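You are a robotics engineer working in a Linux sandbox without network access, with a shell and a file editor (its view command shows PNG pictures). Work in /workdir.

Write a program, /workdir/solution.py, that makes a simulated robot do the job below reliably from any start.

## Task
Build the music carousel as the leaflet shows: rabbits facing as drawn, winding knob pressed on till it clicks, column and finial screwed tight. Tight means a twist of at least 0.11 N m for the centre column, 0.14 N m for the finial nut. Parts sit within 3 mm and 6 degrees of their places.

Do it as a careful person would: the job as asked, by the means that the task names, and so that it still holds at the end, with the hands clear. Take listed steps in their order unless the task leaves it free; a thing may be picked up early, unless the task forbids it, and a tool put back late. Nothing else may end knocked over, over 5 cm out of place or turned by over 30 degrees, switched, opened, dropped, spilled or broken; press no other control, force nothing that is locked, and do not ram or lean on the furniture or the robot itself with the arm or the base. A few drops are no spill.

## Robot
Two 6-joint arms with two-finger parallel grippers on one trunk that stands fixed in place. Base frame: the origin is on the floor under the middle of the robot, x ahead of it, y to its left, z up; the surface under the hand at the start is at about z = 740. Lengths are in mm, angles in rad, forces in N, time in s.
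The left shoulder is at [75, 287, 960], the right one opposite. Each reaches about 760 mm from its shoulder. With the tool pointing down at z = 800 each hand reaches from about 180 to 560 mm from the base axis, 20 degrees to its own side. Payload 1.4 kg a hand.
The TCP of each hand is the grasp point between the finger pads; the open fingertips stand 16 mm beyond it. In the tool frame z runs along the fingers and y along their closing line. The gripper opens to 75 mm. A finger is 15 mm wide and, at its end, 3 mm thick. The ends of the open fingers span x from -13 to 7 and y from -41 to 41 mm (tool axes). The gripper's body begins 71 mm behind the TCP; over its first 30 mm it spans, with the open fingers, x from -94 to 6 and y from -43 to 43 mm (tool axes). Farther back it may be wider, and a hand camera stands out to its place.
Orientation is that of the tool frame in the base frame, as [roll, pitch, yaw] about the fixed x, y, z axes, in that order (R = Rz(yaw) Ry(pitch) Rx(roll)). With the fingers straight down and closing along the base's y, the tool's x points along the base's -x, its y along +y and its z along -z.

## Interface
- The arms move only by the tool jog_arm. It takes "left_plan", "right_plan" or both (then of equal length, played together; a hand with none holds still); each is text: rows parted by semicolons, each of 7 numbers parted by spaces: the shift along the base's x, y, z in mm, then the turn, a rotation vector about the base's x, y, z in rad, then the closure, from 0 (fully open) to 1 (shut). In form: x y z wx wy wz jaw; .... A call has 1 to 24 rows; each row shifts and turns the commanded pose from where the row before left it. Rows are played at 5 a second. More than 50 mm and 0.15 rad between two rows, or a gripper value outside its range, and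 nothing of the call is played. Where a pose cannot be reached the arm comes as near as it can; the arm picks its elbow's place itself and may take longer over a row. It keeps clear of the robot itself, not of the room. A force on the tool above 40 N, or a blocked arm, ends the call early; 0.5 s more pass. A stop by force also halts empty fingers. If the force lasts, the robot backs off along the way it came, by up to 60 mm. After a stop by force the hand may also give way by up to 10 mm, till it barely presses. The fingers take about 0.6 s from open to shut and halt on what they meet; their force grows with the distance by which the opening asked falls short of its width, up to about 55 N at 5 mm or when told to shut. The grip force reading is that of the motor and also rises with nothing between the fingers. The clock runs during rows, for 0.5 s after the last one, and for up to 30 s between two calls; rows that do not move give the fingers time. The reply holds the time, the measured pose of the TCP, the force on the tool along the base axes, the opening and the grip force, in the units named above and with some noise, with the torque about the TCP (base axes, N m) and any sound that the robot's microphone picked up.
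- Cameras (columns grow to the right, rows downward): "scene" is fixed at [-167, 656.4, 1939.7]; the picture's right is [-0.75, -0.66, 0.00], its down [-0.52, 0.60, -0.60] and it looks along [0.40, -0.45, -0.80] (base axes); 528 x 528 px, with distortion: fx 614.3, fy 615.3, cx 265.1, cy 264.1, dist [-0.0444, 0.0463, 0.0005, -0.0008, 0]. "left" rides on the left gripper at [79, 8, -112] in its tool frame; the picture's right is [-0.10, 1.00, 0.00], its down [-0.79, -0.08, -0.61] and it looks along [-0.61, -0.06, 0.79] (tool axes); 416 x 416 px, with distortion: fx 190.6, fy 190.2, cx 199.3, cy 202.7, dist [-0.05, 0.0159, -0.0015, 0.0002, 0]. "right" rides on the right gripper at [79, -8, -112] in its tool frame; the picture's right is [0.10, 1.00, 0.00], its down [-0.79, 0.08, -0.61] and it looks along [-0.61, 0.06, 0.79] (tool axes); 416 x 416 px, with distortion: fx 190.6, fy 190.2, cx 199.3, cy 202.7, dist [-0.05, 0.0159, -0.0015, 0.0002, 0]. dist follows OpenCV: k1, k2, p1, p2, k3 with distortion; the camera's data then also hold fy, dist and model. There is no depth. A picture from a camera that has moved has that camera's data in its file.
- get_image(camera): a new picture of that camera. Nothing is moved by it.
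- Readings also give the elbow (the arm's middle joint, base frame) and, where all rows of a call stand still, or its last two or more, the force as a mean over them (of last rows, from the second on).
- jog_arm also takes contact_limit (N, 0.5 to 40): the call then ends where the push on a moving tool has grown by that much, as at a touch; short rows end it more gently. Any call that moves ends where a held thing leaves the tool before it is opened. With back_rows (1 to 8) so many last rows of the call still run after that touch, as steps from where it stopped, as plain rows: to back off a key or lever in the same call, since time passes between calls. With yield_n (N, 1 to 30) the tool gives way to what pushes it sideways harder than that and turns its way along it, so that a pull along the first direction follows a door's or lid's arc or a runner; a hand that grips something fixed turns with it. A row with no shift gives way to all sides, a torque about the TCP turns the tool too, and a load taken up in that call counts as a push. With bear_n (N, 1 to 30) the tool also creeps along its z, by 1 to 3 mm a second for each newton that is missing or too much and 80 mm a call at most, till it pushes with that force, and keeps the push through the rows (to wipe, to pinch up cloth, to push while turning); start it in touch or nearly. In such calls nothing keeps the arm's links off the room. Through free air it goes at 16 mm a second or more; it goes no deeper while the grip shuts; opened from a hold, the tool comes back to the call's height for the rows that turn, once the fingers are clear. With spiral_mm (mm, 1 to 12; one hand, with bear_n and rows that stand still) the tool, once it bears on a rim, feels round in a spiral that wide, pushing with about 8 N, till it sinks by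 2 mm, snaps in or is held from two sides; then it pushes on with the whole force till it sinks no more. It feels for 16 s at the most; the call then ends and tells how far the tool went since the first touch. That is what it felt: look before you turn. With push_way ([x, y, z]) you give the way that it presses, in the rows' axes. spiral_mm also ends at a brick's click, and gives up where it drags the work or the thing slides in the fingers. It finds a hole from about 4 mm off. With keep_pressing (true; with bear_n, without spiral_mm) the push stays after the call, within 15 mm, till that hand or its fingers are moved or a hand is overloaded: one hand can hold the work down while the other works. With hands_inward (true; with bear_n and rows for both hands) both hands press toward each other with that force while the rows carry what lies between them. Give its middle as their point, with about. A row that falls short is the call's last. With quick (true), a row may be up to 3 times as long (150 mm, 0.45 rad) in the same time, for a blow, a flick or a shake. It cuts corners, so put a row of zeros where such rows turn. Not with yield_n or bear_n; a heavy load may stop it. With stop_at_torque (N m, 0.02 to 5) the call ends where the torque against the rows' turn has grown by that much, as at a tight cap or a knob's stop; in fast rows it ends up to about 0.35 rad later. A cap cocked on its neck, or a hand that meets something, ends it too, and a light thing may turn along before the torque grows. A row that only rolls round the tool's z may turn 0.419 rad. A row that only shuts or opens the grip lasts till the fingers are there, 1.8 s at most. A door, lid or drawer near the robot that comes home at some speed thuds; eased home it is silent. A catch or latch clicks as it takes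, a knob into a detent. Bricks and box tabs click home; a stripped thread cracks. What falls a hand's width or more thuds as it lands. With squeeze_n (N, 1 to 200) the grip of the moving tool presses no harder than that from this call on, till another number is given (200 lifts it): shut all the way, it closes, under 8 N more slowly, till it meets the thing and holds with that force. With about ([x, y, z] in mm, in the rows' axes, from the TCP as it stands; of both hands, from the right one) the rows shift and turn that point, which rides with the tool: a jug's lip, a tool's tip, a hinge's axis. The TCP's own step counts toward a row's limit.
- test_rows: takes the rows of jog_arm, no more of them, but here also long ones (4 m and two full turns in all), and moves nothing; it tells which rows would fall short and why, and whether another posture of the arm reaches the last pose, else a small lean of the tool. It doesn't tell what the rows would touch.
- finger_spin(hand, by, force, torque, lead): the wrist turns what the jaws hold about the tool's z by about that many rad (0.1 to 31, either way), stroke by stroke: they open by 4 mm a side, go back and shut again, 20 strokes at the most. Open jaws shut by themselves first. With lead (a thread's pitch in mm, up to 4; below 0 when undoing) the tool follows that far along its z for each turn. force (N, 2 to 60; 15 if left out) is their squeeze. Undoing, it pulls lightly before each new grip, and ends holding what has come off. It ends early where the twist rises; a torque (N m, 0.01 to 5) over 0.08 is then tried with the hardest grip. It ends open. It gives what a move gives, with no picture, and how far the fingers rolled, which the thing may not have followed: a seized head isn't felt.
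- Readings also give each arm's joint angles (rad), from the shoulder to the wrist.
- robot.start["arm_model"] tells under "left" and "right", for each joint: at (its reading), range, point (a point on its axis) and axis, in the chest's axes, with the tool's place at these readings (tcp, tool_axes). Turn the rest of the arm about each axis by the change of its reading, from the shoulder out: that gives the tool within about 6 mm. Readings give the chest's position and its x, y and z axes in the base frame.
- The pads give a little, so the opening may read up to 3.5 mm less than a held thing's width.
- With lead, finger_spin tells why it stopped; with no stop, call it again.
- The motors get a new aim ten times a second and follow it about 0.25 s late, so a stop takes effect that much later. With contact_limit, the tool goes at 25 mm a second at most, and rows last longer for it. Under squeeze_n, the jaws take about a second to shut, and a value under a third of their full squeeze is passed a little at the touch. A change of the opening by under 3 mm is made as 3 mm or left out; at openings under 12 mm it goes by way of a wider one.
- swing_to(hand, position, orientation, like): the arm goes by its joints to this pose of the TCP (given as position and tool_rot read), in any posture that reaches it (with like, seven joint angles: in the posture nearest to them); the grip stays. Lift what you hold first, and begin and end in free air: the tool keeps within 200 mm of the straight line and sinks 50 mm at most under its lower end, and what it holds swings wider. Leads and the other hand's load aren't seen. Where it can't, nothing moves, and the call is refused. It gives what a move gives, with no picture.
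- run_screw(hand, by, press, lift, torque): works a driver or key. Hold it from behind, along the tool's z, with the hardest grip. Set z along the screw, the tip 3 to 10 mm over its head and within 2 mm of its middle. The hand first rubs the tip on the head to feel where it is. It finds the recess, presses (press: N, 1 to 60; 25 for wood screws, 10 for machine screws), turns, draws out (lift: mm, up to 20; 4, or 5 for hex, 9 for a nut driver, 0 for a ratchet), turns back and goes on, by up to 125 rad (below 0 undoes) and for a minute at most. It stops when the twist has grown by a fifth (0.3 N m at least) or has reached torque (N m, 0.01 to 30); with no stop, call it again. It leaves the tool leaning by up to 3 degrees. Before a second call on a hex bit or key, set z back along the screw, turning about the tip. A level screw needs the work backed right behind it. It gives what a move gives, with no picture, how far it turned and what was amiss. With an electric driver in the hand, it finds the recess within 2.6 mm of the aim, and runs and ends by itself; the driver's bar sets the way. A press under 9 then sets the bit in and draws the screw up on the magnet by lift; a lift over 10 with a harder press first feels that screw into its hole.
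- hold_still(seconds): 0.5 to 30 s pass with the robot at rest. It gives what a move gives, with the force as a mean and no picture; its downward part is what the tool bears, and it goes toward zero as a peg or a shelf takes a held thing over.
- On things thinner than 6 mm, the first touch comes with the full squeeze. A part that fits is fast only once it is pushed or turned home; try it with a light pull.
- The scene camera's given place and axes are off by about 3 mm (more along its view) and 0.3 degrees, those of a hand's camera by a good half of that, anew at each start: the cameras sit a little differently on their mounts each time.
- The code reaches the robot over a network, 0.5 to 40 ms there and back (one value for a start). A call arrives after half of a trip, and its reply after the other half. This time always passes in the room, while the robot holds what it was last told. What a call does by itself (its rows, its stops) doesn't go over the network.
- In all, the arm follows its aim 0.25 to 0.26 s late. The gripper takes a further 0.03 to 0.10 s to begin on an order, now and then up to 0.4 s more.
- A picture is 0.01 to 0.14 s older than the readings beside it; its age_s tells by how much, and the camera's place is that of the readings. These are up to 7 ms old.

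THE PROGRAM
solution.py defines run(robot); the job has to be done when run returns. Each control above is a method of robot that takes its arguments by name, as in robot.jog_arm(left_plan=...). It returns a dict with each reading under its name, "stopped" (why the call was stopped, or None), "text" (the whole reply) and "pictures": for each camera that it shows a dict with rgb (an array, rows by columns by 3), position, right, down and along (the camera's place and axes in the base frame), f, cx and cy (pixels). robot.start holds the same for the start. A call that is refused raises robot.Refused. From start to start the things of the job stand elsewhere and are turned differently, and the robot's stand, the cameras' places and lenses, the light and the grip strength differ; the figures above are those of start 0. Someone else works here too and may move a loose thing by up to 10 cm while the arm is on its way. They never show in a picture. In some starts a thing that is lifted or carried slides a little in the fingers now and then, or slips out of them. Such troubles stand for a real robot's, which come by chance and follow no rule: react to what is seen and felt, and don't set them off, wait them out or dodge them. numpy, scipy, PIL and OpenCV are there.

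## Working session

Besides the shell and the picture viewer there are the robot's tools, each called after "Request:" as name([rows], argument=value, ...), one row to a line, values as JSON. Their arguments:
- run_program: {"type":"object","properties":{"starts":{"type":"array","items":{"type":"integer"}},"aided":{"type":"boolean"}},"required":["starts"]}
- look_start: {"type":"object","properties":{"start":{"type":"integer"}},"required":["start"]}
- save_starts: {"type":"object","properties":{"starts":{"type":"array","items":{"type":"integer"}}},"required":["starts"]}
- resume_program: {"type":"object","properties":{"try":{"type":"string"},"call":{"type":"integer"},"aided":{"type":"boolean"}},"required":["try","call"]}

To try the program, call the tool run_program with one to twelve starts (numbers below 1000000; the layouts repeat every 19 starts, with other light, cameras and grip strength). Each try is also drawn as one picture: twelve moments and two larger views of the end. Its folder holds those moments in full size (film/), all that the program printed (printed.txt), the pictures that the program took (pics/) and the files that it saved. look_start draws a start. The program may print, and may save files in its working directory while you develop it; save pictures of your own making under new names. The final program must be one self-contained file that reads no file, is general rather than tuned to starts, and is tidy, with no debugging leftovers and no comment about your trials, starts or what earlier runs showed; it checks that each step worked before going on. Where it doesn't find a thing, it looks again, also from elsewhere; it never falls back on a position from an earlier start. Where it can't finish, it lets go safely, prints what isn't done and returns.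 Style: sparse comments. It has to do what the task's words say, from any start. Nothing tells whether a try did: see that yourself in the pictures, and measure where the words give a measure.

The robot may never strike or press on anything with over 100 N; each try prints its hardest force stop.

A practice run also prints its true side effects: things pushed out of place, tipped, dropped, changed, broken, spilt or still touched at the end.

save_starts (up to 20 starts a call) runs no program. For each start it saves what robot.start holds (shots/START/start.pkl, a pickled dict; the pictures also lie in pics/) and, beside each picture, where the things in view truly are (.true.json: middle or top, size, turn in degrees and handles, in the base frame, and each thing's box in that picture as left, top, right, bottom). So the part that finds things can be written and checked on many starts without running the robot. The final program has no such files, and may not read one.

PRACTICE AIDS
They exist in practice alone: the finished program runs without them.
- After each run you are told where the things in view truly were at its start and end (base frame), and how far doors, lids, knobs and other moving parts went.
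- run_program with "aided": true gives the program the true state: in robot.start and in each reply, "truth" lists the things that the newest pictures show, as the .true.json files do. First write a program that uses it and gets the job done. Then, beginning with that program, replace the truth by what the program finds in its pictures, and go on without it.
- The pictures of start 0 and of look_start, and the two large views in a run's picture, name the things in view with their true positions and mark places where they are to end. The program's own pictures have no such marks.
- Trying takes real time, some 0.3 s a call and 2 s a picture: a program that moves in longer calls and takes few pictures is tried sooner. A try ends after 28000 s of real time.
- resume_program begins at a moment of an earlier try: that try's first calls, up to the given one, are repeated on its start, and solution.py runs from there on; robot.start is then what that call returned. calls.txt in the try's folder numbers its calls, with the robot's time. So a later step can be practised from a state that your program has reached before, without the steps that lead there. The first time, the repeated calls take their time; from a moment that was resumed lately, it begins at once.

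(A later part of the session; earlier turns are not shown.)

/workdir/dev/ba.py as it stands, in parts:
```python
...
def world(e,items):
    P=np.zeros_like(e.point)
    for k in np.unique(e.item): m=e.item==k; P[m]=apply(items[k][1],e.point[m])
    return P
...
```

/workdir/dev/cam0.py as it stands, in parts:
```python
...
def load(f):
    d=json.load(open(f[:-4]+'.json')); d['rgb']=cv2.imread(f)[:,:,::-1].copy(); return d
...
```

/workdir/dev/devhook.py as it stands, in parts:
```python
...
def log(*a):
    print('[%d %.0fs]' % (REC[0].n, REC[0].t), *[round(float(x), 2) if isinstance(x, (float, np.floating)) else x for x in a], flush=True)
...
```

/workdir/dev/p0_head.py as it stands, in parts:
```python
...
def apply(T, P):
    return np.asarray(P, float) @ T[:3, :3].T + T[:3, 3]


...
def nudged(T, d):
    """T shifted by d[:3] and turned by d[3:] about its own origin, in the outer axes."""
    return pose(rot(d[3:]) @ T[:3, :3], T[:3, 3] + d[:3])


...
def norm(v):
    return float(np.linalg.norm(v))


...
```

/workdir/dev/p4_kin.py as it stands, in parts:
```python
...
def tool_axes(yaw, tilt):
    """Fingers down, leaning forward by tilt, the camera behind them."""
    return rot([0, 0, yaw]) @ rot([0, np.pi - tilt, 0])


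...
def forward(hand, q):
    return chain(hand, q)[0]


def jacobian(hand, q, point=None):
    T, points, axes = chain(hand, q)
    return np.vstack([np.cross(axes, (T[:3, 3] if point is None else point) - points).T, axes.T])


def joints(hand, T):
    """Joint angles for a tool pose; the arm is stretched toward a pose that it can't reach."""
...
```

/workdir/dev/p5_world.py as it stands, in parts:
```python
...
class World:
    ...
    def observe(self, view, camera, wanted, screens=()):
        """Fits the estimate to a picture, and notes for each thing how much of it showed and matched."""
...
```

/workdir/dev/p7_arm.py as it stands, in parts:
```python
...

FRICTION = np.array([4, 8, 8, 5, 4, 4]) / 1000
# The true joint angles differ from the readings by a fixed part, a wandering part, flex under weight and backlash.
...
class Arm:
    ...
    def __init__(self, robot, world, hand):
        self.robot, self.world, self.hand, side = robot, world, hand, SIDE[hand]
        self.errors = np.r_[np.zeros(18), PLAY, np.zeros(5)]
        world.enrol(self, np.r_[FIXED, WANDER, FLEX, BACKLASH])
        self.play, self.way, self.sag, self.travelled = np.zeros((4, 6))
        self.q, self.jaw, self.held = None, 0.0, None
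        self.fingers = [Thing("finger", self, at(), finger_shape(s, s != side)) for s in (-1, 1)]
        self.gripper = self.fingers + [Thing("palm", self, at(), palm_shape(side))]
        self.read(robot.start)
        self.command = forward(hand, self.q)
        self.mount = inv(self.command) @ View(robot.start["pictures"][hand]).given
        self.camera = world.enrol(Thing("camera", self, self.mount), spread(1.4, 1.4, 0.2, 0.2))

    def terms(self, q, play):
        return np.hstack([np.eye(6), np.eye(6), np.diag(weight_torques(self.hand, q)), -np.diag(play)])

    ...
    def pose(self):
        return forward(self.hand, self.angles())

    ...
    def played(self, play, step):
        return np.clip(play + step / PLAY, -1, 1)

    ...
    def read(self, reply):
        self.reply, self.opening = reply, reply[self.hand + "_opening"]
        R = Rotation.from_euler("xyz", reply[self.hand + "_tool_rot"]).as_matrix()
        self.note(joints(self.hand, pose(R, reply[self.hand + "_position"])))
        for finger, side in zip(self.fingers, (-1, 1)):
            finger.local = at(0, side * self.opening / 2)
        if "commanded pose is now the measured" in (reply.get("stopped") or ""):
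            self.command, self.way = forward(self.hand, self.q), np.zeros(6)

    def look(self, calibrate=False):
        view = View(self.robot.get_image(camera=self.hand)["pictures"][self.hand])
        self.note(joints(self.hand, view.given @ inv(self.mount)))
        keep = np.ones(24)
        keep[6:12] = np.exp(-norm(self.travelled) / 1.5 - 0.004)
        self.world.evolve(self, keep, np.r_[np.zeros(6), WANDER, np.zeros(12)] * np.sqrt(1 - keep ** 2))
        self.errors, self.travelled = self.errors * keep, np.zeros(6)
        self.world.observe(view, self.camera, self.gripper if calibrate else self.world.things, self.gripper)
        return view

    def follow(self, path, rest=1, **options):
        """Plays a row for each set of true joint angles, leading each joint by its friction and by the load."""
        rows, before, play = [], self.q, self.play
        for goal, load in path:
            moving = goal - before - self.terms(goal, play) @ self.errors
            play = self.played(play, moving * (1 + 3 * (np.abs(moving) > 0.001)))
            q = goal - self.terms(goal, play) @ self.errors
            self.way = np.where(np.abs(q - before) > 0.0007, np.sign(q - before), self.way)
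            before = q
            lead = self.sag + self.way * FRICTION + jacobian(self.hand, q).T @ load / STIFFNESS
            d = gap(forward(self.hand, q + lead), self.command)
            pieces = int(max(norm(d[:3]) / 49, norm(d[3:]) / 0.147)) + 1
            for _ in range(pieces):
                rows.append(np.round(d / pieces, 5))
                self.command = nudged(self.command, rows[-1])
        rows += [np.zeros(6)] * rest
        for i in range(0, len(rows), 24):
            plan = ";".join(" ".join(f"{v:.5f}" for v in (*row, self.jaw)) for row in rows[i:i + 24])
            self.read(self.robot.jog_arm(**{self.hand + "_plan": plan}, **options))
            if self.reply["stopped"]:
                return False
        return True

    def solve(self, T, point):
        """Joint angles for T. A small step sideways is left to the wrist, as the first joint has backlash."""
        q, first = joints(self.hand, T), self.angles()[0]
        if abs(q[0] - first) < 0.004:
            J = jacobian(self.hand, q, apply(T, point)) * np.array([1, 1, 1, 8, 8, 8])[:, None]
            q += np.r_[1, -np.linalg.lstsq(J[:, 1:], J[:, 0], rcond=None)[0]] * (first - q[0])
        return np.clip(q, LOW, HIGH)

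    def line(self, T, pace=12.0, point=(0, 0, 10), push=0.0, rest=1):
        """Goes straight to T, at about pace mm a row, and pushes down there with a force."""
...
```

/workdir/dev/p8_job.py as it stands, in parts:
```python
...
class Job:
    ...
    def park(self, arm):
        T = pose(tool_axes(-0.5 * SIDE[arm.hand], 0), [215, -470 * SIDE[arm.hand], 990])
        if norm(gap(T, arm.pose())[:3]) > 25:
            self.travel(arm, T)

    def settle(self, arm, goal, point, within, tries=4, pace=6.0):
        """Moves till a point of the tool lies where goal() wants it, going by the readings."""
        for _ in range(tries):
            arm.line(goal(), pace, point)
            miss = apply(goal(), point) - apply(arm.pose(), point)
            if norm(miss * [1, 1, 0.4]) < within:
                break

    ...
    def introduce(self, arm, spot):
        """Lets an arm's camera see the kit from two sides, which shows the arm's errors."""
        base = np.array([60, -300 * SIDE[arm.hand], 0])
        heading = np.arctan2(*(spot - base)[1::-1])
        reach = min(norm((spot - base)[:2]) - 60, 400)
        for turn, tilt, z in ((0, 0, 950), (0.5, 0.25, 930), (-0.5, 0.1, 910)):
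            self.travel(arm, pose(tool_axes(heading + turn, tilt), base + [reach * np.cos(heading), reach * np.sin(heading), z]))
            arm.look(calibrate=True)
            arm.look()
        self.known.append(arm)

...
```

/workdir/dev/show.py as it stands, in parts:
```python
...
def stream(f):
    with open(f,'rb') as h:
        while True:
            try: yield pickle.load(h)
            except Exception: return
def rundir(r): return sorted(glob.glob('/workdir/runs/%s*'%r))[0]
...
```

```bash
cd /workdir; cat dev/build.py dev/devhook.py dev/show.py dev/lag.py dev/lib.py; cat solution.py | tail -60
```

```text
# build.py [last=K] [from=RUN:STEP] [extra=file] | final
import sys,glob,re
a=dict(x.split('=',1) if '=' in x else (x,1) for x in sys.argv[1:]); cfg={}
src=''.join(open(f).read() for f in sorted(glob.glob('/workdir/dev/p[0-9]_*.py')))
if 'last' in a: cfg['last']=int(a['last'])
if 'extra' in a: cfg['extra']=open(a['extra']).read()
if 'from' in a:
    r,k=a['from'].split(':'); f=glob.glob('/workdir/runs/%s*/ck%02d_*.pkl'%(r,int(k)))[0]
    cfg.update(ck=f,first=int(k),call=int(f[:-4].split('_')[-1])); print('resume',f.split('/')[-2],'call',cfg['call'])
if 'final' in a:
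    import ast
    drop=set()
    for n in ast.walk(ast.parse(src)):
        if isinstance(n,ast.Expr) and isinstance(n.value,ast.Call) and getattr(n.value.func,'id','')=='log': drop|=set(range(n.lineno,n.end_lineno+1))
    src=''.join(l for i,l in enumerate(src.splitlines(True),1) if i not in drop)
else: src+=open('/workdir/dev/devhook.py').read().replace('@CFG@',repr(cfg))
compile(src,'s','exec'); open('/workdir/solution.py','w').write(src)


# ================= dev only
import pickle, time, sys, os, traceback
np.set_printoptions(precision=2, suppress=True, linewidth=220)
CFG = @CFG@
class Rec:
    def __init__(s, r):
        s.r, s.start, s.n, s.f, s.t0, s.t = r, r.start, CFG.get('call', 0), open('calls.pkl', 'wb'), time.time(), 0
        s.Refused = r.Refused
        pickle.dump((0, 'start', {}, r.start, None), s.f)
    def __getattr__(s, name):
        if name.startswith('__'): raise AttributeError(name)
        def call(**kw):
            s.n += 1
            rep = getattr(s.r, name)(**kw)
            s.t = rep.get('time_s', s.t)
            slim = dict(rep)
            if slim.get('pictures'):
                slim['pictures'] = {k: dict(p, rgb=cv2.imencode('.png', np.asarray(p['rgb'], np.uint8))[1]) for k, p in rep['pictures'].items()}
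            cmd = {a.hand: (a.command, a.way) for a in JOB[0].arms} if JOB else None
            pickle.dump((s.n, name, kw, slim, cmd), s.f); s.f.flush()
            if rep.get('stopped') or 'sound' in rep.get('text', '') or 'heard' in rep.get('text', '') or name not in ('jog_arm', 'get_image'):
                log('>>', name, rep.get('stopped'), [l for l in rep['text'].split('\n') if not l.startswith(('left_', 'right_', 'chest', 'time_s'))])
            return rep
        return call
JOB, REC = [], []
def log(*a):
    print('[%d %.0fs]' % (REC[0].n, REC[0].t), *[round(float(x), 2) if isinstance(x, (float, np.floating)) else x for x in a], flush=True)
def state():
    j = JOB[0]
    return dict(things=[(t.kind, t.pose(), t.seen, t.shown) for t in j.world.things],
                arms={a.hand: dict(q=a.q, errors=a.errors, play=a.play, cam=a.camera.pose(), tool=a.pose(), mount=a.camera.local, opening=a.opening) for a in j.arms})
_observe = World.observe
OBS = []
def _obs(self, view, camera, wanted, screens=()):
    before = camera.pose(); t0 = time.time()
    r = _observe(self, view, camera, wanted, screens)
    if JOB:
        if not OBS: OBS.append(open('obs.pkl', 'wb'))
        pickle.dump((REC[0].n, getattr(camera.parent, 'hand', 'scene'), before, camera.pose(), state(), time.time() - t0), OBS[0]); OBS[0].flush()
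    return r
World.observe = _obs
class Pk(pickle.Pickler):
    def persistent_id(s, o):
        if isinstance(o, Rec): return 'rec'
        if isinstance(o, type) and o.__name__ in ('Job', 'Arm', 'World', 'Thing', 'Shape', 'View'): return o.__name__
        for k, v in SHAPES.items():
            if o is v: return 'shape:' + k
class Un(pickle.Unpickler):
    def persistent_load(s, p): return REC[0] if p == 'rec' else SHAPES[p[6:]] if p.startswith('shape:') else globals()[p]
def checkpoint(k):
    with open('ck%02d_%d.pkl' % (k, REC[0].n), 'wb') as f: Pk(f).dump(JOB[0])
def run(robot):
    REC.append(Rec(robot))
    try:
        if 'ck' in CFG:
            job = Un(open(CFG['ck'], 'rb')).load(); JOB.append(job)
        else:
            job = Job(REC[0]); JOB.append(job); job.survey()
        for k, (step, args) in enumerate(job.steps()):
            if k < CFG.get('first', 0): continue
            if k > CFG.get('last', 99): break
            checkpoint(k); log('==== step', k, step.__name__, getattr(args[0], 'kind', '') if args else '', 'real %.0f' % (time.time() - REC[0].t0))
            step(*args)
        checkpoint(k + (k <= CFG.get('last', 99)))
        if CFG.get('extra'): exec(CFG['extra'], globals(), dict(job=job))
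    except Exception:
        traceback.print_exc(file=sys.stdout)
    log('end real %.0f' % (time.time() - REC[0].t0))
# show.py RUN scale cols crop(0/1) n n n-m ... : pictures with the fitted model drawn in
exec(open('/workdir/dev/lib.py').read())
def stream(f):
    with open(f,'rb') as h:
        while True:
            try: yield pickle.load(h)
            except Exception: return
def rundir(r): return sorted(glob.glob('/workdir/runs/%s*'%r))[0]
def picture(p): return p if np.ndim(p['rgb'])==3 else dict(p,rgb=cv2.imdecode(p['rgb'],1))
def gripper(hand,a):
    s=SIDE[hand]; return [(finger_shape(k,k!=s),a['tool']@at(0,k*a['opening']/2)) for k in (-1,1)]+[(palm_shape(s),a['tool'])]
if __name__=='__main__':
    d=rundir(sys.argv[1]); sc=float(sys.argv[2]); cols=int(sys.argv[3]); crop=int(sys.argv[4]); want=set()
    for x in sys.argv[5:]: want|=set(range(int(x.split('-')[0]),int(x.split('-')[-1])+1))
    calls={c[0]:c for c in stream(d+'/calls.pkl') if c[0] in want}; obs={o[0]:o for o in stream(d+'/obs.pkl') if o[0] in want}; ims=[]
    for n in sorted(obs):
        _,hand,before,cam,st,dt=obs[n]; v=View(picture(calls[n][3]['pictures'][hand]))
        items=[(SHAPES[k],T) for k,T,_,_ in st['things']]; m=len(items)
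        if hand!='scene': items+=gripper(hand,st['arms'][hand])
        e=Edges(v,cam,items,range(m),3); off,w=e.match(v,e.uv,2)
        if os.environ.get('RAW'): e=e.subset(np.arange(0)); w=off=np.zeros(0)
        a=overlay(v,e,w=w*(np.abs(off)<1.1),sc=sc,flip=hand!='scene')
        if hand=='scene': a=cv2.resize(a,(int(416*sc),)*2)
        if crop: a=a[int(160*sc):int(360*sc),int(115*sc):int(315*sc)].copy() if hand!='left' else a[int(160*sc):int(360*sc),int(100*sc):int(300*sc)].copy()
        cv2.putText(a,str(n),(4,16),0,0.55,(0,255,255),2); ims.append(a)
    cv2.imwrite('/workdir/v/a.png',tile(ims,cols)); print(sorted(obs))
__name__='x'
exec(open('/workdir/dev/show.py').read())
def rd(rep,h): return joints(h,pose(Rotation.from_euler('xyz',rep[h+'_tool_rot']).as_matrix(),rep[h+'_position']))
np.set_printoptions(precision=1)
last={}; lo,hi=(int(x) for x in sys.argv[2].split('-')) if len(sys.argv)>2 else (0,9999)
for n,name,kw,rep,cmd in stream(rundir(sys.argv[1])+'/calls.pkl'):
    if name!='jog_arm': continue
    h='right' if 'right_plan' in kw else 'left'; q=rd(rep,h); qc=joints(h,cmd[h][0])
    if h in last and lo<=n<=hi: print(n,h[0],len(kw[h+'_plan'].split(';')),'dcmd',(qc-last[h][1])*1e3,'dq',(q-last[h][0])*1e3,'lag',(qc-q)*1e3,cmd[h][1].astype(int),rep[h+'_contact_force'])
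    last[h]=q,qc
import pickle,sys,json,time,glob,os
for f in sorted(glob.glob('/workdir/dev/p[0-9]_*.py')): exec(compile(open(f).read(),f,'exec'))
np.set_printoptions(precision=2, suppress=True, linewidth=200)
exec(open('/workdir/dev/lib0.py').read().split('linewidth=200)')[1])
def truth(s):
    th={}
    for f in glob.glob(f'/workdir/shots/{s}/pics/*.true.json'):
        for t in json.load(open(f))['things']: th.setdefault(t['name'],t)
    return th
        if jaw is not None: s.jaw=jaw
        d=np.array(p)-s.p; w=lg(R@s.R.T)
        n=int(max(1,np.ceil(np.linalg.norm(d)/step),np.ceil(np.linalg.norm(w)/0.14)))
        rows=[list(d/n)+list(w/n)+[s.jaw]]*n+[[0]*6+[s.jaw]]*hold
        t=time.time()
        s.last=s.r.jog_arm(**{s.h+'_plan':';'.join(' '.join('%.4f'%x for x in r) for r in rows)},**kw)
        s.p=np.array(p,float); s.R=R
        pm,Rm=s.pose()
        print(s.h,'go',s.p,'err',pm-s.p,np.degrees(lg(Rm@R.T)),'F',s.last[s.h+'_contact_force'],'q',s.last[s.h+'_joint angles'],s.last['stopped'],list(s.last.get('pictures',{})),'%.1fs'%(time.time()-t))
        return s.last
LOG=[]
def snap(robot,cam,last=None):
    t=time.time(); r=robot.get_image(camera=cam); print('img',cam,'%.1fs'%(time.time()-t)); LOG.append(r); return r
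def ik(h,p,R):
    sg=1 if h=='right' else -1
    b=np.array([60,-300*sg,960.]); c=np.array(p)-44*R[:,0]-166.3*R[:,2]-b
    a=np.arctan2(c[1],c[0]); Z=rv([0,0,-a]); M=Z@R; z=M[:,2]
    u=np.arctan2(z[0],z[2]); u+=2*np.pi*(u<-1)
    r=np.hypot(c[0],c[1])-20-74*np.sin(u); hh=c[2]-74*np.cos(u)
    D=np.hypot(r,hh); f=np.hypot(245,60); k=(D*D-264**2-f*f)/(2*264*f)
    if abs(k)>1: return None
    e=np.arccos(k); q2=np.arctan2(r,hh)-np.arctan2(f*np.sin(e),264+f*np.cos(e)); q4=e+np.arctan2(60,245); q5=u-q2-q4
    N=rv([0,-u,0])@M; b6=np.arctan2(-N[1,2],N[2,2]); N=rv([-b6,0,0])@N; q7=np.arctan2(N[1,0],N[0,0])
    return np.array([a*sg,q2,0,q4,q5,np.pi/2+b6*sg,q7*sg])
def fk(h,q):
    sg=1 if h=='right' else -1
    R=rv([0,0,q[0]*sg]); p=np.array([60,-300*sg,960.])+R@[20,0,0]
    R=R@rv([0,q[1],0]); p=p+R@[0,0,264]
    R=R@rv([0,q[3],0]); p=p+R@[-60,0,245]
    R=R@rv([0,q[4],0]); p=p+R@[0,0,74]
    R=R@rv([(q[5]-np.pi/2)*sg,0,0])@rv([0,0,q[6]*sg]); return p+R@[44,0,166.3],R
def aim(tg,yaw,tilt,dist,ang):
    R=tool(yaw,tilt); a=np.radians(ang)
    cam=np.array(tg,float)-dist*R@np.array([-np.sin(a),0,np.cos(a)])
    return cam-R@np.array([79,-8,-112.]),R
def run(robot):
    R=A(robot,'right'); out={}
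    def raw(rows,**kw):
        R.last=robot.jog_arm(right_plan=';'.join(' '.join('%.5f'%x for x in list(r)+[R.jaw]) for r in rows),**kw)
        for r in rows: R.p=R.p+r[:3]; R.R=rv(r[3:])@R.R
        p,Q=R.pose(); return np.r_[p-R.p,lg(Q@R.R.T)*1000]
    Z=np.zeros(6); u=np.array([1,1,-.6,0,0,0]); u=u/np.linalg.norm(u)
    def series(name,f,n):
        R.go([330,-370,940],tool(0,0)); raw([u*4]*3)
        a=np.array([f(i) for i in range(n)]); out[name]=a
        print(name,'mean',a.mean(0),'sd',a.std(0),'dsd',np.diff(a,axis=0).std(0)); print(a.T[:3])
    series('1x12',lambda i:raw([u*12]),12)
    series('1x5',lambda i:raw([u*5]),16)
    series('5x1',lambda i:raw([u]*5),14)
    series('10x.3',lambda i:raw([u*.3]*10),12)
    series('1x5+tiny',lambda i:raw([u*5,u*.01]),16)
    series('1x5 lim',lambda i:raw([u*5],contact_limit=20),14)
    def sw(i):
        R.p=R.p+u[:3]*5
        R.last=robot.swing_to(hand='right',position=list(R.p),orientation=list(Rot.from_matrix(R.R).as_euler('xyz')))
        if i==0: print(R.last['text'])
        p,Q=R.pose(); return np.r_[p-R.p,lg(Q@R.R.T)*1000]
    series('swing',sw,12)
    print(R.last['time_s'])
    pickle.dump(out,open('log.pkl','wb'))
```

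View /workdir/start0/pics/000_scene.png

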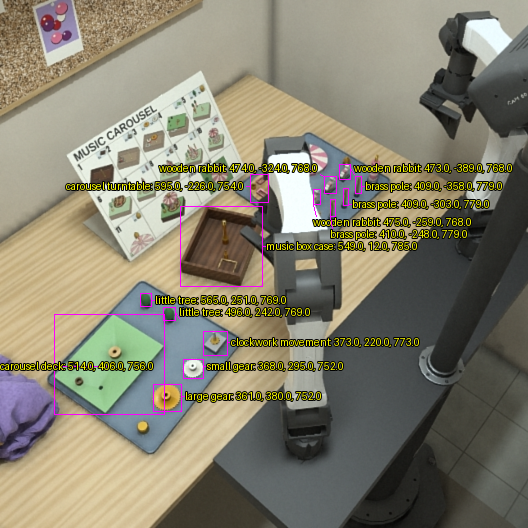

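```bash
cd /workdir; cat runs/009_start0/printed.txt | cut -c1-260 | head -120
```

```text
right go [ 330. -370.  940.] err [-1.4 -1.6  0.5] [-0.02  0.17  0.09] F [-0.7, 0.3, -0.2] q [-0.225, 0.201, 0.0, 1.763, 1.183, 1.571, -0.227] None [] 1.6s
1x12 mean [-1.89 -1.03  0.62  2.09  5.67  2.07] sd [0.74 0.72 0.72 0.87 2.13 1.22] dsd [0.96 0.83 0.71 0.58 2.1  1.68]
[[-2.02 -2.93 -1.75 -2.46 -2.87 -2.68 -0.89 -0.8  -2.01 -1.12 -2.04 -1.05]
 [-0.32 -0.83 -0.95 -1.56 -0.67 -0.28 -0.19 -1.7  -2.21 -1.72 -1.84 -0.05]
 [ 1.37  0.26 -0.35  0.53  0.72  0.31 -0.21 -0.32  0.87  0.85  1.14  2.23]]
right go [ 330. -370.  940.] err [-0.2 -0.9 -1.8] [0.03 0.11 0.02] F [1.2, -0.1, 0.5] q [-0.222, 0.202, 0.0, 1.77, 1.171, 1.571, -0.222] None [] 1.4s
1x5 mean [-1.91 -0.08  0.27  1.59  5.25  1.96] sd [0.59 0.59 0.62 0.   1.39 0.78] dsd [0.64 0.83 0.88 0.   2.   1.26]
[[-2.67 -2.72 -1.98 -2.23 -2.28 -1.34 -2.29 -1.85 -1.8  -0.96 -0.61 -1.37 -2.02 -1.88 -2.73 -1.79]
 [-0.67  0.08  1.12 -0.63 -0.98 -0.84  0.01 -0.15  0.6  -0.06  0.29 -0.47  0.98  0.12 -0.23 -0.49]
 [ 0.64  1.09  0.55  0.4  -0.65  1.2   0.16  0.11 -0.04  0.52 -1.23 -0.38  0.17  0.73  0.98  0.13]]
right go [ 330. -370.  940.] err [5.6 1.  0.2] [0.03 0.   0.09] F [0.8, 1.0, 0.3] q [-0.213, 0.22, 0.0, 1.74, 1.183, 1.571, -0.215] None [] 1.2s
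5x1 mean [ 0.51  1.46 -0.79  1.52  4.14  2.02] sd [1.11 1.14 0.54 0.26 1.25 0.82] dsd [0.8  0.53 0.52 0.27 1.57 1.23]
[[-0.07 -0.72 -0.68 -1.93  0.02  0.36  0.71  0.85  0.8   1.04  0.59  2.03  2.28  1.82]
 [-0.37 -0.32 -0.08  1.17  0.62  0.86  1.41  1.45  2.6   2.74  2.39  2.93  2.58  2.42]
 [ 0.24 -0.31 -0.85 -0.2  -0.75 -0.4  -0.74 -0.19 -1.44 -1.08 -1.23 -1.08 -1.33 -1.67]]
right go [ 330. -370.  940.] err [ 5.3  5.2 -1.9] [0.03 0.   0.03] F [1.6, 0.1, 0.4] q [-0.199, 0.216, 0.0, 1.752, 1.173, 1.571, -0.201] None [] 1.5s
10x.3 mean [2.35 3.22 0.   1.34 3.42 1.84] sd [0.33 0.56 0.81 0.59 2.02 0.83] dsd [0.57 0.77 0.6  0.74 3.01 1.24]
[[ 2.44  2.58  2.53  1.98  2.32  2.27  2.62  2.47  1.51  2.86  2.31  2.35]
 [ 3.64  2.98  1.93  3.28  4.22  2.97  2.82  2.87  3.21  3.46  3.91  3.35]
 [-0.74 -0.67 -0.4  -0.63 -1.05 -0.58 -0.31  0.96  0.53  1.    0.38  1.55]]
right go [ 330. -370.  940.] err [ 5.6  4.5 -1. ] [ 0.02 -0.   -0.02] F [1.1, 0.1, 1.0] q [-0.201, 0.218, 0.0, 1.747, 1.176, 1.571, -0.202] None [] 1.0s
1x5+tiny mean [2.29 3.46 0.07 1.59 4.5  2.21] sd [0.56 0.51 0.73 0.   1.12 0.93] dsd [0.6  0.63 0.53 0.   1.79 1.46]
[[ 1.23  2.07  2.9   2.64  2.68  1.92  3.16  3.2   2.84  2.28  2.02  2.05  2.09  1.63  2.37  1.61]
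 [ 4.03  3.57  3.2   2.94  3.48  4.02  3.96  4.3   3.74  3.78  2.72  3.55  2.29  3.33  3.27  3.21]
 [-0.26 -1.1  -0.94 -0.99 -0.73 -0.37  0.48  0.74  0.1   1.05  0.41  0.17  0.02  0.18  1.04  1.29]]
right go [ 330. -370.  940.] err [ 7.4  4.5 -2.5] [-0.02  0.   -0.03] F [1.3, -0.2, -0.3] q [-0.201, 0.225, 0.0, 1.744, 1.173, 1.571, -0.201] None [] 1.2s
1x5 lim mean [2.81 4.29 0.41 1.59 5.29 2.02] sd [0.88 0.38 0.32 0.   1.28 0.82] dsd [0.62 0.5  0.56 0.   1.32 1.36]
[[ 2.33  2.18  2.12  2.27  3.52  2.86  2.11  1.75  2.6   2.14  2.69  3.63  4.38  4.72]
 [ 4.23  3.98  4.12  3.67  4.92  4.76  4.71  4.35  4.1   4.04  3.69  4.53  4.18  4.72]
 [ 0.54  0.69  0.25  0.2   0.85  0.1   0.86 -0.29  0.16  0.82  0.27  0.32  0.57  0.43]]
right go [ 330. -370.  940.] err [ 8.2  6.7 -0.9] [0.03 0.11 0.09] F [1.1, 0.7, -0.1] q [-0.194, 0.227, 0.0, 1.735, 1.182, 1.571, -0.195] None [] 1.7s
time_s: 119.0
left_position: [262.6, 78.6, 1010.8]
left_tool_rot: [3.14, 0.005, 3.14]
left_contact_force: [0.6, -0.1, -0.6]
left_moment: [-0.01, 0.0, -0.01]
left_opening: 75.0
left_grasp_force: 0.1
left_joint angles: [0.735, 0.234, 0.0, 1.442, 1.464, 1.576, 0.731]
left_elbow: [120.0, 245.8, 1217.0]
right_position: [341.5, -358.7, 933.8]
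right_tool_rot: [-3.141, -0.003, -3.142]
right_contact_force: [1.0, -0.3, 0.0]
right_moment: [0.0, 0.01, -0.03]
right_opening: 75.0
right_grasp_force: 0.1
right_joint angles: [-0.178, 0.241, 0.0, 1.74, 1.164, 1.571, -0.178]
right_elbow: [142.0, -314.9, 1216.0]
chest position: [-0.1, 0.0, 960.0]
chest axes: [[1.0, 0.0, 0.0], [0.0, 1.0, 0.0], [0.0, 0.0, 1.0]]
swing mean [-1.85 -0.53  0.8   1.22  5.17  1.82] sd [0.82 0.29 0.29 0.81 1.77 1.33] dsd [0.79 0.41 0.48 0.63 2.54 1.55]
[[ 0.43 -1.52 -2.28 -2.33 -1.88 -1.64 -2.59 -2.65 -2.6  -1.86 -2.11 -1.17]
 [ 0.23 -0.82 -0.58 -0.43 -0.78 -0.84 -0.29 -0.35 -0.8  -0.66 -0.61 -0.47]
 [ 0.44  1.49  0.75  0.8   0.55  1.2   0.96  0.61  0.76  0.82  0.47  0.72]]
127.3
```

```bash
cd /workdir; cat runs/008_start0/printed.txt | cut -c1-260 | head -80; python dev/lag.py 008 | cut -c1-200 | head -70
```

```text
[3 7s] located case [532.  22.] -62.0 0.65
[3 7s] located base tray [ 504. -310.] -92.0 0.27
[3 7s] located top tray [ 504. -310.] -92.0 0.56
[3 7s] ==== step 0 draw_case  real 9
[3 7s] choose case 2.81 right tilt 20.0 room 20.46 [array([0.75, 1.16, 0.84, 0.81, 0.11, 0.29]), array([ 0.18,  0.03,  2.73,  0.04, -0.09, -0.25])]
[14 26s] seen case 0.87 544.9
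[17 30s] align [ 0.32 -0.56  0.32]
[22 34s] align [-2.1   2.43  0.13]
[27 39s] align [-0.01 -1.65 -3.59]
[32 43s] align [0.55 0.57 2.48]
[33 45s] grip 7.9 8 [-1.33  0.48 -1.46 -0.01  0.    0.  ]
[39 57s] case [ 392.51 -237.38  740.  ] -50.81 0.64
[39 57s] ==== step 1 fit movement real 98
Traceback (most recent call last):
  File "solution.py", line 1163, in run
    step(*args)
    ~~~~^^^^^^^
  File "solution.py", line 1078, in fit
    arm, seat = self.fetch(part, parent, local, entry, turns)
                ~~~~~~~~~~^^^^^^^^^^^^^^^^^^^^^^^^^^^^^^^^^^^
  File "solution.py", line 1042, in fetch
    arm, hold, seat = self.choose(part, seats, holds, width + 10, entry + 25)
                      ~~~~~~~~~~~^^^^^^^^^^^^^^^^^^^^^^^^^^^^^^^^^^^^^^^^^^^^
  File "solution.py", line 978, in choose
    raise Trouble(f"no way to carry the {part.kind}")
<run_path>.Trouble: no way to carry the movement
[39 57s] end real 100
4 r 18 dcmd [1362.2  734.8 -835.1  110.3    0.   278.8] dq [1359.5  724.3 -822.7  101.5   -5.6  287.3] lag [ 2.5  5.7 -5.7  3.1  4.6 -1.7] [ 1  1 -1  1 -1  1] [0.2, -1.3, -0.5]
7 r 9 dcmd [ -21.3 -277.5  491.3 -426.6 -124.7 -488.3] dq [ -16.  -260.3  473.6 -414.7 -117.7 -489.4] lag [ -2.8 -11.5  12.   -8.9  -2.5  -0.6] [-1 -1  1 -1 -1 -1] [1.8, 0.6, 0.4]
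10 r 14 dcmd [ -31.5  159.  -150.5  134.2  168.9  963.2] dq [ -32.   144.8 -136.9  122.3  159.9  955.2] lag [-2.4  2.8 -1.6  3.   6.6  7.4] [-1  1 -1  1  1  1] [-1.5, 0.0, 0.2]
13 r 14 dcmd [ 220.5  669.6 -954.7   41.3   56.8 -192.4] dq [ 215.3  648.8 -926.2   34.5   61.8 -179.8] lag [  2.8  23.6 -30.1   9.7   1.6  -5.2] [ 1  1 -1  1  1 -1] [0.4, 0.0, 1.0]
15 r 8 dcmd [   0.2  -52.5  271.7 -218.9  -18.8   15.7] dq [   3.2  -39.7  257.5 -214.2  -12.3   10. ] lag [ -0.1  10.8 -15.9   5.1  -4.9   0.4] [ 1  1  1 -1 -1  1] [-0.8, -0.2, 0.2]
16 r 3 dcmd [  4.1   0.1 -16.   10.1  18.2  -7. ] dq [  1.7  15.2 -49.6  28.2  10.6  -5.7] lag [  2.3  -4.3  17.7 -13.    2.7  -0.8] [ 1  1 -1  1  1 -1] [-1.3, -1.3, -0.4]
18 r 6 dcmd [   1.6   14.4   94.6 -104.1    5.3    9.5] dq [   2.6    0.3  110.6 -113.3    6.1    8.9] lag [ 1.3  9.7  1.7 -3.8  2.  -0.2] [ 1  1  1 -1  1  1] [0.3, -0.5, 0.9]
19 r 2 dcmd [  2.6   0.1 -16.1  10.2   8.5  -7. ] dq [-2.1  1.6  0.4 -1.7  1.  -5.7] lag [  6.1   8.3 -14.9   8.    9.5  -1.5] [ 1  1 -1  1  1 -1] [-3.9, -2.5, 0.2]
20 r 2 dcmd [-17.8  -0.2   0.1  -0.  -20.5   6.8] dq [-6.9 -0.2 11.9 -6.4 -6.5  1.6] lag [ -4.8   8.3 -26.7  14.4  -4.5   3.7] [-1  1 -1  1 -1  1] [0.9, 1.0, -0.8]
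21 r 2 dcmd [ 0.8  0.  -0.   0.  11.1  0.4] dq [ -5.    3.4 -26.9  18.1  -0.1   0.4] lag [ 1.   4.9  0.2 -3.7  6.7  3.7] [-1  1 -1  1  1  1] [-0.5, -2.3, 0.5]
23 r 2 dcmd [ 13.4 -18.7  20.7 -12.6 -12.1   1. ] dq [  8.7  -6.3  20.2 -17.1  -3.6   1.3] lag [ 5.6 -7.5  0.7  0.9 -1.8  3.4] [ 1 -1  1 -1 -1  1] [2.5, 2.0, -0.5]
24 r 2 dcmd [ -1.6  -0.1 -16.   10.6  -5.2  -8.4] dq [  2.5   0.7 -22.9  19.4  -5.6  -0.7] lag [ 1.5 -8.3  7.6 -8.  -1.4 -4.3] [ 1 -1 -1  1 -1 -1] [1.7, 1.9, 0.8]
25 r 2 dcmd [  2.6   0.1  15.9 -10.6  17.1   0.7] dq [ 1.2 -0.7  7.6 -5.5 11.2 -5.4] lag [  2.8  -7.5  16.  -13.1   4.5   1.8] [ 1 -1  1 -1  1 -1] [-0.5, -1.2, -0.7]
26 r 2 dcmd [ 1.2  0.1 -0.   0.   3.8  8.4] dq [ 0.1 -0.3 -5.4  5.4 -0.6  6.7] lag [  3.9  -7.1  21.3 -18.5   8.9   3.5] [ 1 -1  1 -1  1  1] [-5.1, -4.0, 0.4]
28 r 2 dcmd [ 0.3 14.6  2.7 -1.   2.1 -8.3] dq [ 0.8  4.  10.6 -9.3  6.6 -6.2] lag [  3.4   3.5  13.5 -10.2   4.4   1.4] [ 1  1  1 -1  1 -1] [0.1, -0.6, 1.2]
29 r 2 dcmd [  0.6 -16.   -0.   -0.    1.9   8.2] dq [ 1.1  1.8 -9.1  8.   1.9  8.6] lag [  2.9 -14.2  22.6 -18.1   4.5   1. ] [ 1 -1  1 -1  1  1] [-1.5, -1.8, -0.1]
30 r 2 dcmd [-16.5  -0.2   0.1  -0.  -20.2  -9.3] dq [-6.5 -0.5  1.1 -4.7 -9.9 -4.7] lag [ -7.1 -13.8  21.6 -13.4  -5.9  -3.6] [-1 -1  1 -1 -1 -1] [-0.5, 0.9, -0.1]
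31 r 2 dcmd [ 3.1  0.2 -0.1  0.  18.8  9.2] dq [ -0.7  -5.1  19.1 -11.9   6.8   0.5] lag [-3.3 -8.6  2.4 -1.5  6.1  5. ] [-1 -1  1 -1  1  1] [1.8, 2.5, 0.7]
33 r 2 dcmd [0. 0. 0. 0. 0. 0.] dq [-1.   1.4 -3.4  1.1 -3.2 -3.9] lag [ -2.3 -10.    5.8  -2.6   9.3   8.9] [-1 -1  1 -1  1  1] [-0.3, 1.1, 0.8]
34 r 24 dcmd [ -573.6 -1190.6  2028.6  -823.8  -211.   -546.7] dq [-261.  -941.9 1696.3 -864.4 -193.3 -308.6] lag [-314.9 -258.7  338.    38.1   -8.4 -229.2] [-1 -1  1  1 -1 -1] [1.7, 5.3, -2.4]
35 r 10 dcmd [0. 0. 0. 0. 0. 0.] dq [-156.8 -169.4  225.2  -21.1  -72.5 -161.2] lag [-158.1  -89.2  112.9   59.2   64.1  -68. ] [-1 -1  1  1 -1 -1] [1.2, 6.5, -2.3]
36 r 8 dcmd [-0.  -0.   0.  -0.   8.9 -0. ] dq [  2.7 -10.5 -11.6  15.9   5.   14. ] lag [-160.9  -78.7  124.5   43.3   67.9  -82. ] [-1 -1  1  1  1 -1] [-0.3, 9.1, 0.2]
37 r 2 dcmd [0. 0. 0. 0. 0. 0.] dq [-12.4  -1.2  16.7  18.4  16.6  33. ] lag [-148.5  -77.6  107.8   24.9   51.3 -115. ] [-1 -1  1  1  1 -1] [-0.7, 5.5, 0.1]
38 r 6 dcmd [ 144.5 -171.5 -255.5  361.1  -47.3  111. ] dq [  91.6 -129.9 -243.2  348.7   41.5   85.4] lag [ -95.6 -119.1   95.5   37.4  -37.5  -89.4] [-1 -1 -1  1  1 -1] [-0.1, -0.6, -1.1]
```

```bash
cd /workdir; cat > /tmp/a.py <<'E'
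__name__='x'
exec(open('/workdir/dev/show.py').read())
for n,name,kw,rep,cmd in stream(rundir('008')+'/calls.pkl'):
    if n in (33,34,35,36,37,38):
        print(n,[l for l in rep['text'].split('\n') if not l.startswith(('left','chest'))], cmd['right'][0][:3,3], kw['right_plan'][:60])
for s in range(19):
    st=pickle.load(open(f'shots/{s}/start.pkl','rb')); print(s,st['left_position'],st['right_position'],np.round(st['pictures']['scene']['position']))
E
python /tmp/a.py; ls runs/008_start0 runs/008_start0/film
```

```text
33 ['time_s: 44.9', 'right_position: [471.5, 72.2, 777.5]', 'right_tool_rot: [3.138, 0.333, -2.714]', 'right_contact_force: [-0.3, 1.1, 0.8]', 'right_mean force: [-0.56, -0.18, -0.36]', 'right_moment: [0.02, 0.04, 0.14]', 'right_opening: 7.9', 'right_grasp_force: 27.7', 'right_joint angles: [0.742, 1.227, 0.0, 0.7, 0.894, 1.669, 0.298]', 'right_elbow: [257.9, -118.9, 1049.0]', "right joints allow a turn about the tool's z of: [1.745, -2.443]"] [473.87  71.02 781.3 ] 0.00000 0.00000 0.00000 0.00000 0.00000 0.00000 1.00000;0.00
34 ['time_s: 50.3', 'right_position: [334.1, -139.8, 784.2]', 'right_tool_rot: [3.051, 0.43, -2.649]', 'right_contact_force: [1.7, 5.3, -2.4]', 'right_moment: [0.05, -0.2, 0.57]', 'right_opening: 12.0', 'right_grasp_force: 21.8', 'right_joint angles: [0.48, 0.288, 0.0, 2.393, 0.031, 1.473, -0.012]', 'right_elbow: [144.1, -256.0, 1212.9]', "right joints allow a turn about the tool's z of: [2.094, -2.094]"] [ 263.49 -259.07  776.79] -7.18259 -9.80314 -1.80047 0.00473 0.00818 0.01476 1.00000;-
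35 ['time_s: 52.3', 'right_position: [294.9, -199.7, 783.1]', 'right_tool_rot: [3.047, 0.417, -2.632]', 'right_contact_force: [1.2, 6.5, -2.3]', 'right_moment: [0.05, -0.1, 0.7]', 'right_opening: 13.3', 'right_grasp_force: 25.9', 'right_joint angles: [0.323, 0.119, 0.0, 2.62, 0.009, 1.403, -0.173]', 'right_elbow: [107.8, -284.0, 1222.1]', "right hand out of reach, approached as far as the arm can: row 7 (row 7: the arm would meet the robot's body; short by 12.0 mm and 0.0 rad)", "right joints allow a turn about the tool's z of: [0.0, -2.094]"] [ 263.49 -259.07  776.79] -6.27247 -9.95885 -0.02810 0.00050 0.00014 -0.00011 1.00000;
36 ['time_s: 54.4', 'right_position: [297.6, -198.3, 787.1]', 'right_tool_rot: [3.047, 0.421, -2.644]', 'right_contact_force: [-0.3, 9.1, 0.2]', 'right_moment: [-0.44, -0.09, 0.54]', 'right_opening: 10.0', 'right_grasp_force: 25.6', 'right_joint angles: [0.326, 0.108, 0.0, 2.606, 0.026, 1.408, -0.159]', 'right_elbow: [105.9, -284.1, 1221.9]', "right joints allow a turn about the tool's z of: [0.0, -2.094]"] [ 263.75 -260.52  776.74] 12.11291 23.39562 2.56783 0.03750 -0.02032 0.04758 1.00000;1
37 ['time_s: 55.6', 'right_position: [288.2, -206.1, 782.9]', 'right_tool_rot: [3.044, 0.382, -2.694]', 'right_contact_force: [-0.7, 5.5, 0.1]', 'right_mean force: [-0.38, 5.65, 1.11]', 'right_moment: [0.07, 0.01, 0.26]', 'right_opening: 19.5', 'right_grasp_force: 2.5', 'right_joint angles: [0.312, 0.106, 0.0, 2.623, 0.044, 1.424, -0.126]', 'right_elbow: [106.1, -284.9, 1221.9]', "right joints allow a turn about the tool's z of: [0.0, -2.094]"] [ 263.75 -260.52  776.74] 0.00000 0.00000 0.00000 0.00000 0.00000 0.00000 0.74667;0.00
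38 ['time_s: 57.3', 'right_position: [311.1, -175.1, 854.7]', 'right_tool_rot: [3.053, 0.395, -2.693]', 'right_contact_force: [-0.1, -0.6, -1.1]', 'right_moment: [0.03, 0.02, 0.0]', 'right_opening: 19.0', 'right_grasp_force: 0.1', 'right_joint angles: [0.407, -0.023, 0.0, 2.381, 0.394, 1.466, -0.038]', 'right_elbow: [72.9, -295.1, 1224.1]', "right joints allow a turn about the tool's z of: [2.269, -2.094]"] [ 291.34 -207.    856.79] 14.20805 26.89006 13.50221 0.04594 -0.01605 0.02828 0.74667;
0 [262.5, 78.6, 1010.8] [237.0, -490.0, 999.4] [-167.  656. 1940.]
1 [306.1, 131.1, 967.2] [305.5, -132.3, 988.5] [ 181. -438. 1706.]
2 [318.6, 101.9, 967.2] [348.8, -183.4, 966.8] [ 172. -563. 1660.]
3 [281.7, 432.4, 1003.3] [298.0, -149.6, 1011.7] [ 241.  -75. 1866.]
4 [264.4, 66.2, 1005.9] [320.1, -230.0, 1008.6] [-108. -522. 1984.]
5 [320.4, 91.5, 967.8] [360.6, -215.9, 967.0] [ 246. -558. 1674.]
6 [314.6, 110.3, 967.2] [235.6, -489.9, 966.5] [  30.    0. 1501.]
7 [282.4, 430.5, 965.8] [236.8, -491.4, 966.3] [ 220.  590. 1688.]
8 [267.5, -40.6, 966.5] [159.1, -541.2, 966.9] [ 103. -803. 1702.]
9 [262.6, 73.4, 1004.2] [238.6, -488.7, 996.9] [ 141.  201. 1828.]
10 [286.3, 426.6, 964.5] [329.6, -216.4, 967.3] [  -5. -486. 1595.]
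11 [285.5, 427.6, 967.4] [319.9, -232.2, 1001.1] [ 226.  330. 1812.]
12 [270.1, -48.8, 967.8] [159.1, -546.9, 966.9] [ 138. -833. 1709.]
13 [272.3, -2.6, 968.3] [158.7, -546.2, 966.9] [  47. -828. 1674.]
14 [281.5, 433.1, 965.9] [298.9, -149.2, 1005.2] [ 155. -467. 1698.]
15 [258.8, 91.5, 998.1] [339.2, -202.8, 967.2] [  25.    1. 1494.]
16 [271.7, -31.7, 968.2] [158.7, -538.7, 966.7] [  49. -852. 1640.]
17 [278.1, 436.4, 962.8] [366.5, -261.0, 967.1] [ 147.  513. 1698.]
18 [282.4, 432.1, 988.4] [340.3, -198.6, 967.1] [ 129.  654. 1575.]
runs/008_start0:
calls.pkl
calls.txt
ck00_3.pkl
ck01_39.pkl
film
film.png
obs.pkl
pics
printed.txt
solution.py

runs/008_start0/film:
00_0s.png
01_7s.png
02_7s.png
03_13s.png
04_21s.png
05_28s.png
06_34s.png
07_39s.png
08_45s.png
09_50s.png
10_56s.png
11_57s.png
```

```bash
cd /workdir; python - <<'E'
import re
p='dev/p7_arm.py'; s=open(p).read()
s=s.replace("FRICTION = np.array([4, 8, 8, 5, 4, 4]) / 1000","FRICTION = np.array([3, 6, 6, 4, 3, 3]) / 1000")
s=s.replace("""        self.play, self.way, self.sag, self.travelled = np.zeros((4, 6))
        self.q, self.jaw, self.held = None, 0.0, None
""","""        self.play, self.lead, self.travelled = np.zeros((3, 6))
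        self.q, self.jaw, self.held, self.touching = None, 0.0, None, False
""")
s=s.replace("""            self.command, self.way = forward(self.hand, self.q), np.zeros(6)
""","""            self.command, self.lead = forward(self.hand, self.q), np.zeros(6)
""")
s=s.replace("""        self.world.observe(view, self.camera, self.gripper if calibrate else self.world.things, self.gripper)
""","""        if calibrate:
            self.world.observe(view, self.camera, self.gripper, self.gripper)
        self.world.observe(view, self.camera, self.world.things, self.gripper)
""")
a=s.index("    def follow("); b=s.index("    def solve(")
s=s[:a]+'''    def follow(self, path, rest=1, **options):
        """Plays a row for each set of true joint angles, leading each joint by its friction and by the load."""
        rows, before, play = [], self.q, self.play
        lag = np.clip(joints(self.hand, self.command) - self.lead - before, -FRICTION, FRICTION)
        if path and not self.touching:
            self.command = forward(self.hand, before + lag + self.lead)
        for goal, load in path:
            moving = goal - before - self.terms(goal, play) @ self.errors
            play = self.played(play, moving * (1 + 3 * (np.abs(moving) > 0.001)))
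            q = goal - self.terms(goal, play) @ self.errors
            lag, before = np.clip(lag + 2 * (q - before), -FRICTION, FRICTION), q
            self.lead = jacobian(self.hand, q).T @ load / STIFFNESS
            d = gap(forward(self.hand, q + lag + self.lead), self.command)
            pieces = int(max(norm(d[:3]) / 49, norm(d[3:]) / 0.147)) + 1
            for _ in range(pieces):
                rows.append(np.round(d / pieces, 5))
                self.command = nudged(self.command, rows[-1])
        return self.play_rows(rows + [np.zeros(6)] * rest, **options)

    def play_rows(self, rows, **options):
        for i in range(0, len(rows), 24):
            plan = ";".join(" ".join(f"{v:.5f}" for v in (*row, self.jaw)) for row in rows[i:i + 24])
            self.read(self.robot.jog_arm(**{self.hand + "_plan": plan}, **options))
            if self.reply["stopped"]:
                return False
        return True

'''+s[b:]
open(p,'w').write(s)

p='dev/p8_job.py'; s=open(p).read()
s=s.replace("T = pose(tool_axes(-0.5 * SIDE[arm.hand], 0), [215, -470 * SIDE[arm.hand], 990])","T = pose(tool_axes(-1.45 * SIDE[arm.hand], 0), [80, -475 * SIDE[arm.hand], 985])")
s=s.replace("""            arm.look(calibrate=True)
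            arm.look()
""","""            arm.look(calibrate=True)
""")
s=s.replace("""        for _ in range(tries):
            arm.line(goal(), pace, point)
            miss = apply(goal(), point) - apply(arm.pose(), point)
""","""        for _ in range(tries):
            arm.line(goal(), pace, point)
            miss = apply(goal(), point) - apply(arm.pose(), point)
            log("  settle", miss)
""")
open(p,'w').write(s)
p='dev/devhook.py'; s=open(p).read()
s=s.replace("(a.command, a.way)","(a.command, a.lead)")
open(p,'w').write(s)
E
python dev/build.py last=1
```

```text
(no output)
```

Request:
run_program(starts=[0], aided=true)

```text
start 0: the program ran to its end; ended at 119 s after 84 calls; force stops 0; side effects: none; picture: runs/010_start0/film.png
truly, at the start (base frame, mm): music box case middle [549.0, 12.0, 785.0], turned -64.0 degrees; clockwork movement middle [373.0, 220.0, 773.0], turned -82.0 degrees; small gear middle [368.0, 295.0, 752.0], turned -82.0 degrees; large gear middle [361.0, 380.0, 752.0], turned -82.0 degrees; carousel deck middle [514.0, 406.0, 756.0], turned -82.0 degrees; carousel turntable middle [595.0, -226.0, 754.0], turned -91.0 degrees; little tree middle [496.0, 242.0, 769.0], turned -82.0 degrees; little tree middle [565.0, 251.0, 769.0], turned -82.0 degrees; wooden rabbit middle [476.0, -194.0, 768.0], turned -91.0 degrees; brass pole middle [411.0, -193.0, 779.0], turned -91.0 degrees; wooden rabbit middle [475.0, -259.0, 768.0], turned -91.0 degrees; brass pole middle [410.0, -248.0, 779.0], turned -91.0 degrees; wooden rabbit middle [474.0, -324.0, 768.0], turned -91.0 degrees; brass pole middle [409.0, -303.0, 779.0], turned -91.0 degrees; wooden rabbit middle [473.0, -389.0, 768.0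], turned -91.0 degrees; brass pole middle [409.0, -358.0, 779.0], turned -91.0 degrees
truly, at the end (base frame, mm): music box case middle [373.0, 19.0, 785.0], turned -63.0 degrees; clockwork movement middle [322.0, 59.0, 777.0], turned -63.0 degrees; small gear middle [368.0, 295.0, 752.0], turned -82.0 degrees; large gear middle [361.0, 380.0, 752.0], turned -82.0 degrees; carousel deck middle [514.0, 406.0, 756.0], turned -82.0 degrees; carousel turntable middle [595.0, -226.0, 754.0], turned -91.0 degrees; little tree middle [496.0, 242.0, 769.0], turned -82.0 degrees; little tree middle [565.0, 251.0, 769.0], turned -82.0 degrees; wooden rabbit middle [476.0, -194.0, 768.0], turned -91.0 degrees; brass pole middle [411.0, -193.0, 779.0], turned -91.0 degrees; wooden rabbit middle [475.0, -259.0, 768.0], turned -91.0 degrees; brass pole middle [410.0, -248.0, 779.0], turned -91.0 degrees; wooden rabbit middle [474.0, -324.0, 768.0], turned -91.0 degrees; brass pole middle [409.0, -303.0, 779.0], turned -91.0 degrees; wooden rabbit middle [473.0, -389.0, 768.0], turned -91.0 degrees; brass pole middle [409.0, -358.0, 779.0], turned -91.0 degrees
n [-0.39 -1.6   1.15]
[16 39s]   settle [0.17 1.28 2.05]
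[17 40s]   settle [1.14 0.8  1.68]
[18 41s]   settle [ 1.15 -0.02  0.64]
[19 42s]   settle [-0.54 -0.21  0.43]
[20 42s] align [1.03 0.61 0.65]
[21 43s]   settle [0.02 0.02 1.12]
[22 43s] align [ 0.19 -0.54  0.59]
[23 45s] grip 7.9 8 [ 0.05 -0.55 -0.54 -0.    0.    0.  ]
[28 53s] case [363.4  18.5 740. ] -63.73 0.81
[28 53s] ==== step 1 fit movement real 51
[28 53s] choose movement 0.12 left tilt 0.0 room 14.3 [array([-0.3 ,  0.53,  1.93,  0.68,  0.  ,  0.35]), array([-0.72,  0.63,  1.75,  0.76, -0.  , -0.39])]
[30 58s] seen movement 0.61 100.09
[31 62s]   settle [ 2.24 -1.44 -0.06]
[32 62s]   settle [-0.89 -0.61 -0.59]
[33 62s] align [-0.46 -0.56 -0.12]
[34 65s]   settle [ 0.73 -1.2   0.38]
[35 66s]   settle [ 0.57 -1.14  0.69]
[36 67s]   settle [-1.55  0.54  0.53]
[37 68s]   settle [0.33 0.36 0.31]
[38 68s] align [0.59 0.38 0.52]
[39 71s] grip 4.9 6 [-0.23  0.9  -0.53 -0.01  0.   -0.01]
[41 73s] held 0.64 119.27 [-0.3  -0.11 -0.45  0.   -0.16 -0.43]
[45 79s] held 0.57 131.17 [-0.16 -0.26 -0.45  0.16 -0.03 -0.53]
[46 81s]   settle [-3.1   0.4   2.64]
[47 82s]   settle [ 2.69 -2.93  5.25]
[48 83s]   settle [-0.16 -0.78  0.85]
[49 84s]   settle [-0.79  1.49 -1.36]
[50 84s] align [-0.47  1.38 -1.29]
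[51 86s]   settle [0.68 0.41 0.2 ]
[52 87s]   settle [-0.39  0.23 -0.25]
[53 87s] align [-0.34  0.19 -0.4 ]
[54 89s]   settle [-1.34  1.15 -0.58]
[55 90s]   settle [-0.1   0.42 -0.18]
[56 91s]   settle [-0.85  0.56  0.12]
[57 92s]   settle [ 0.62 -0.76  1.78]
[58 92s] align [ 1.1  -0.81  1.91]
[59 94s]   settle [ 0.52 -1.2   0.89]
[60 95s]   settle [-1.4   0.93 -0.43]
[61 96s]   settle [ 1.04 -0.48 -0.63]
[62 96s]   settle [-0.29  0.31 -1.39]
[63 96s] align [-0.42  0.61 -1.94]
[64 98s]   settle [-1.87  1.26 -0.03]
[65 99s]   settle [ 0.67 -0.7   0.45]
[66 100s]   settle [ 1.82 -1.18  1.98]
[67 101s]   settle [-0.17 -0.27 -0.54]
[68 101s] align [ 0.19 -0.81 -0.42]
[69 103s]   settle [-0.25 -0.18  0.01]
[70 104s]   settle [ 1.95 -1.14 -0.09]
[71 105s]   settle [-0.11 -0.23 -0.12]
[72 105s] align [ 0.17 -0.57 -0.19]
[73 107s]   settle [-0.53  0.03 -0.36]
[74 108s]   settle [0.39 0.6  0.1 ]
[75 109s]   settle [-0.19 -0.43  0.22]
[76 110s]   settle [0.2  0.59 0.21]
[77 110s] align [0.55 0.27 0.01]
[78 113s] entered [-0.58 -0.09  0.17] entry 4.6
[79 114s] down [-0.2   0.19 -0.4 ]
[80 114s] seen down [-0.72  0.07  0.39] 0.86
[84 119s] placed movement [ 0.32 -0.18  0.22 -0.47  0.23 -0.38] 0.8
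[84 119s] end real 136
```

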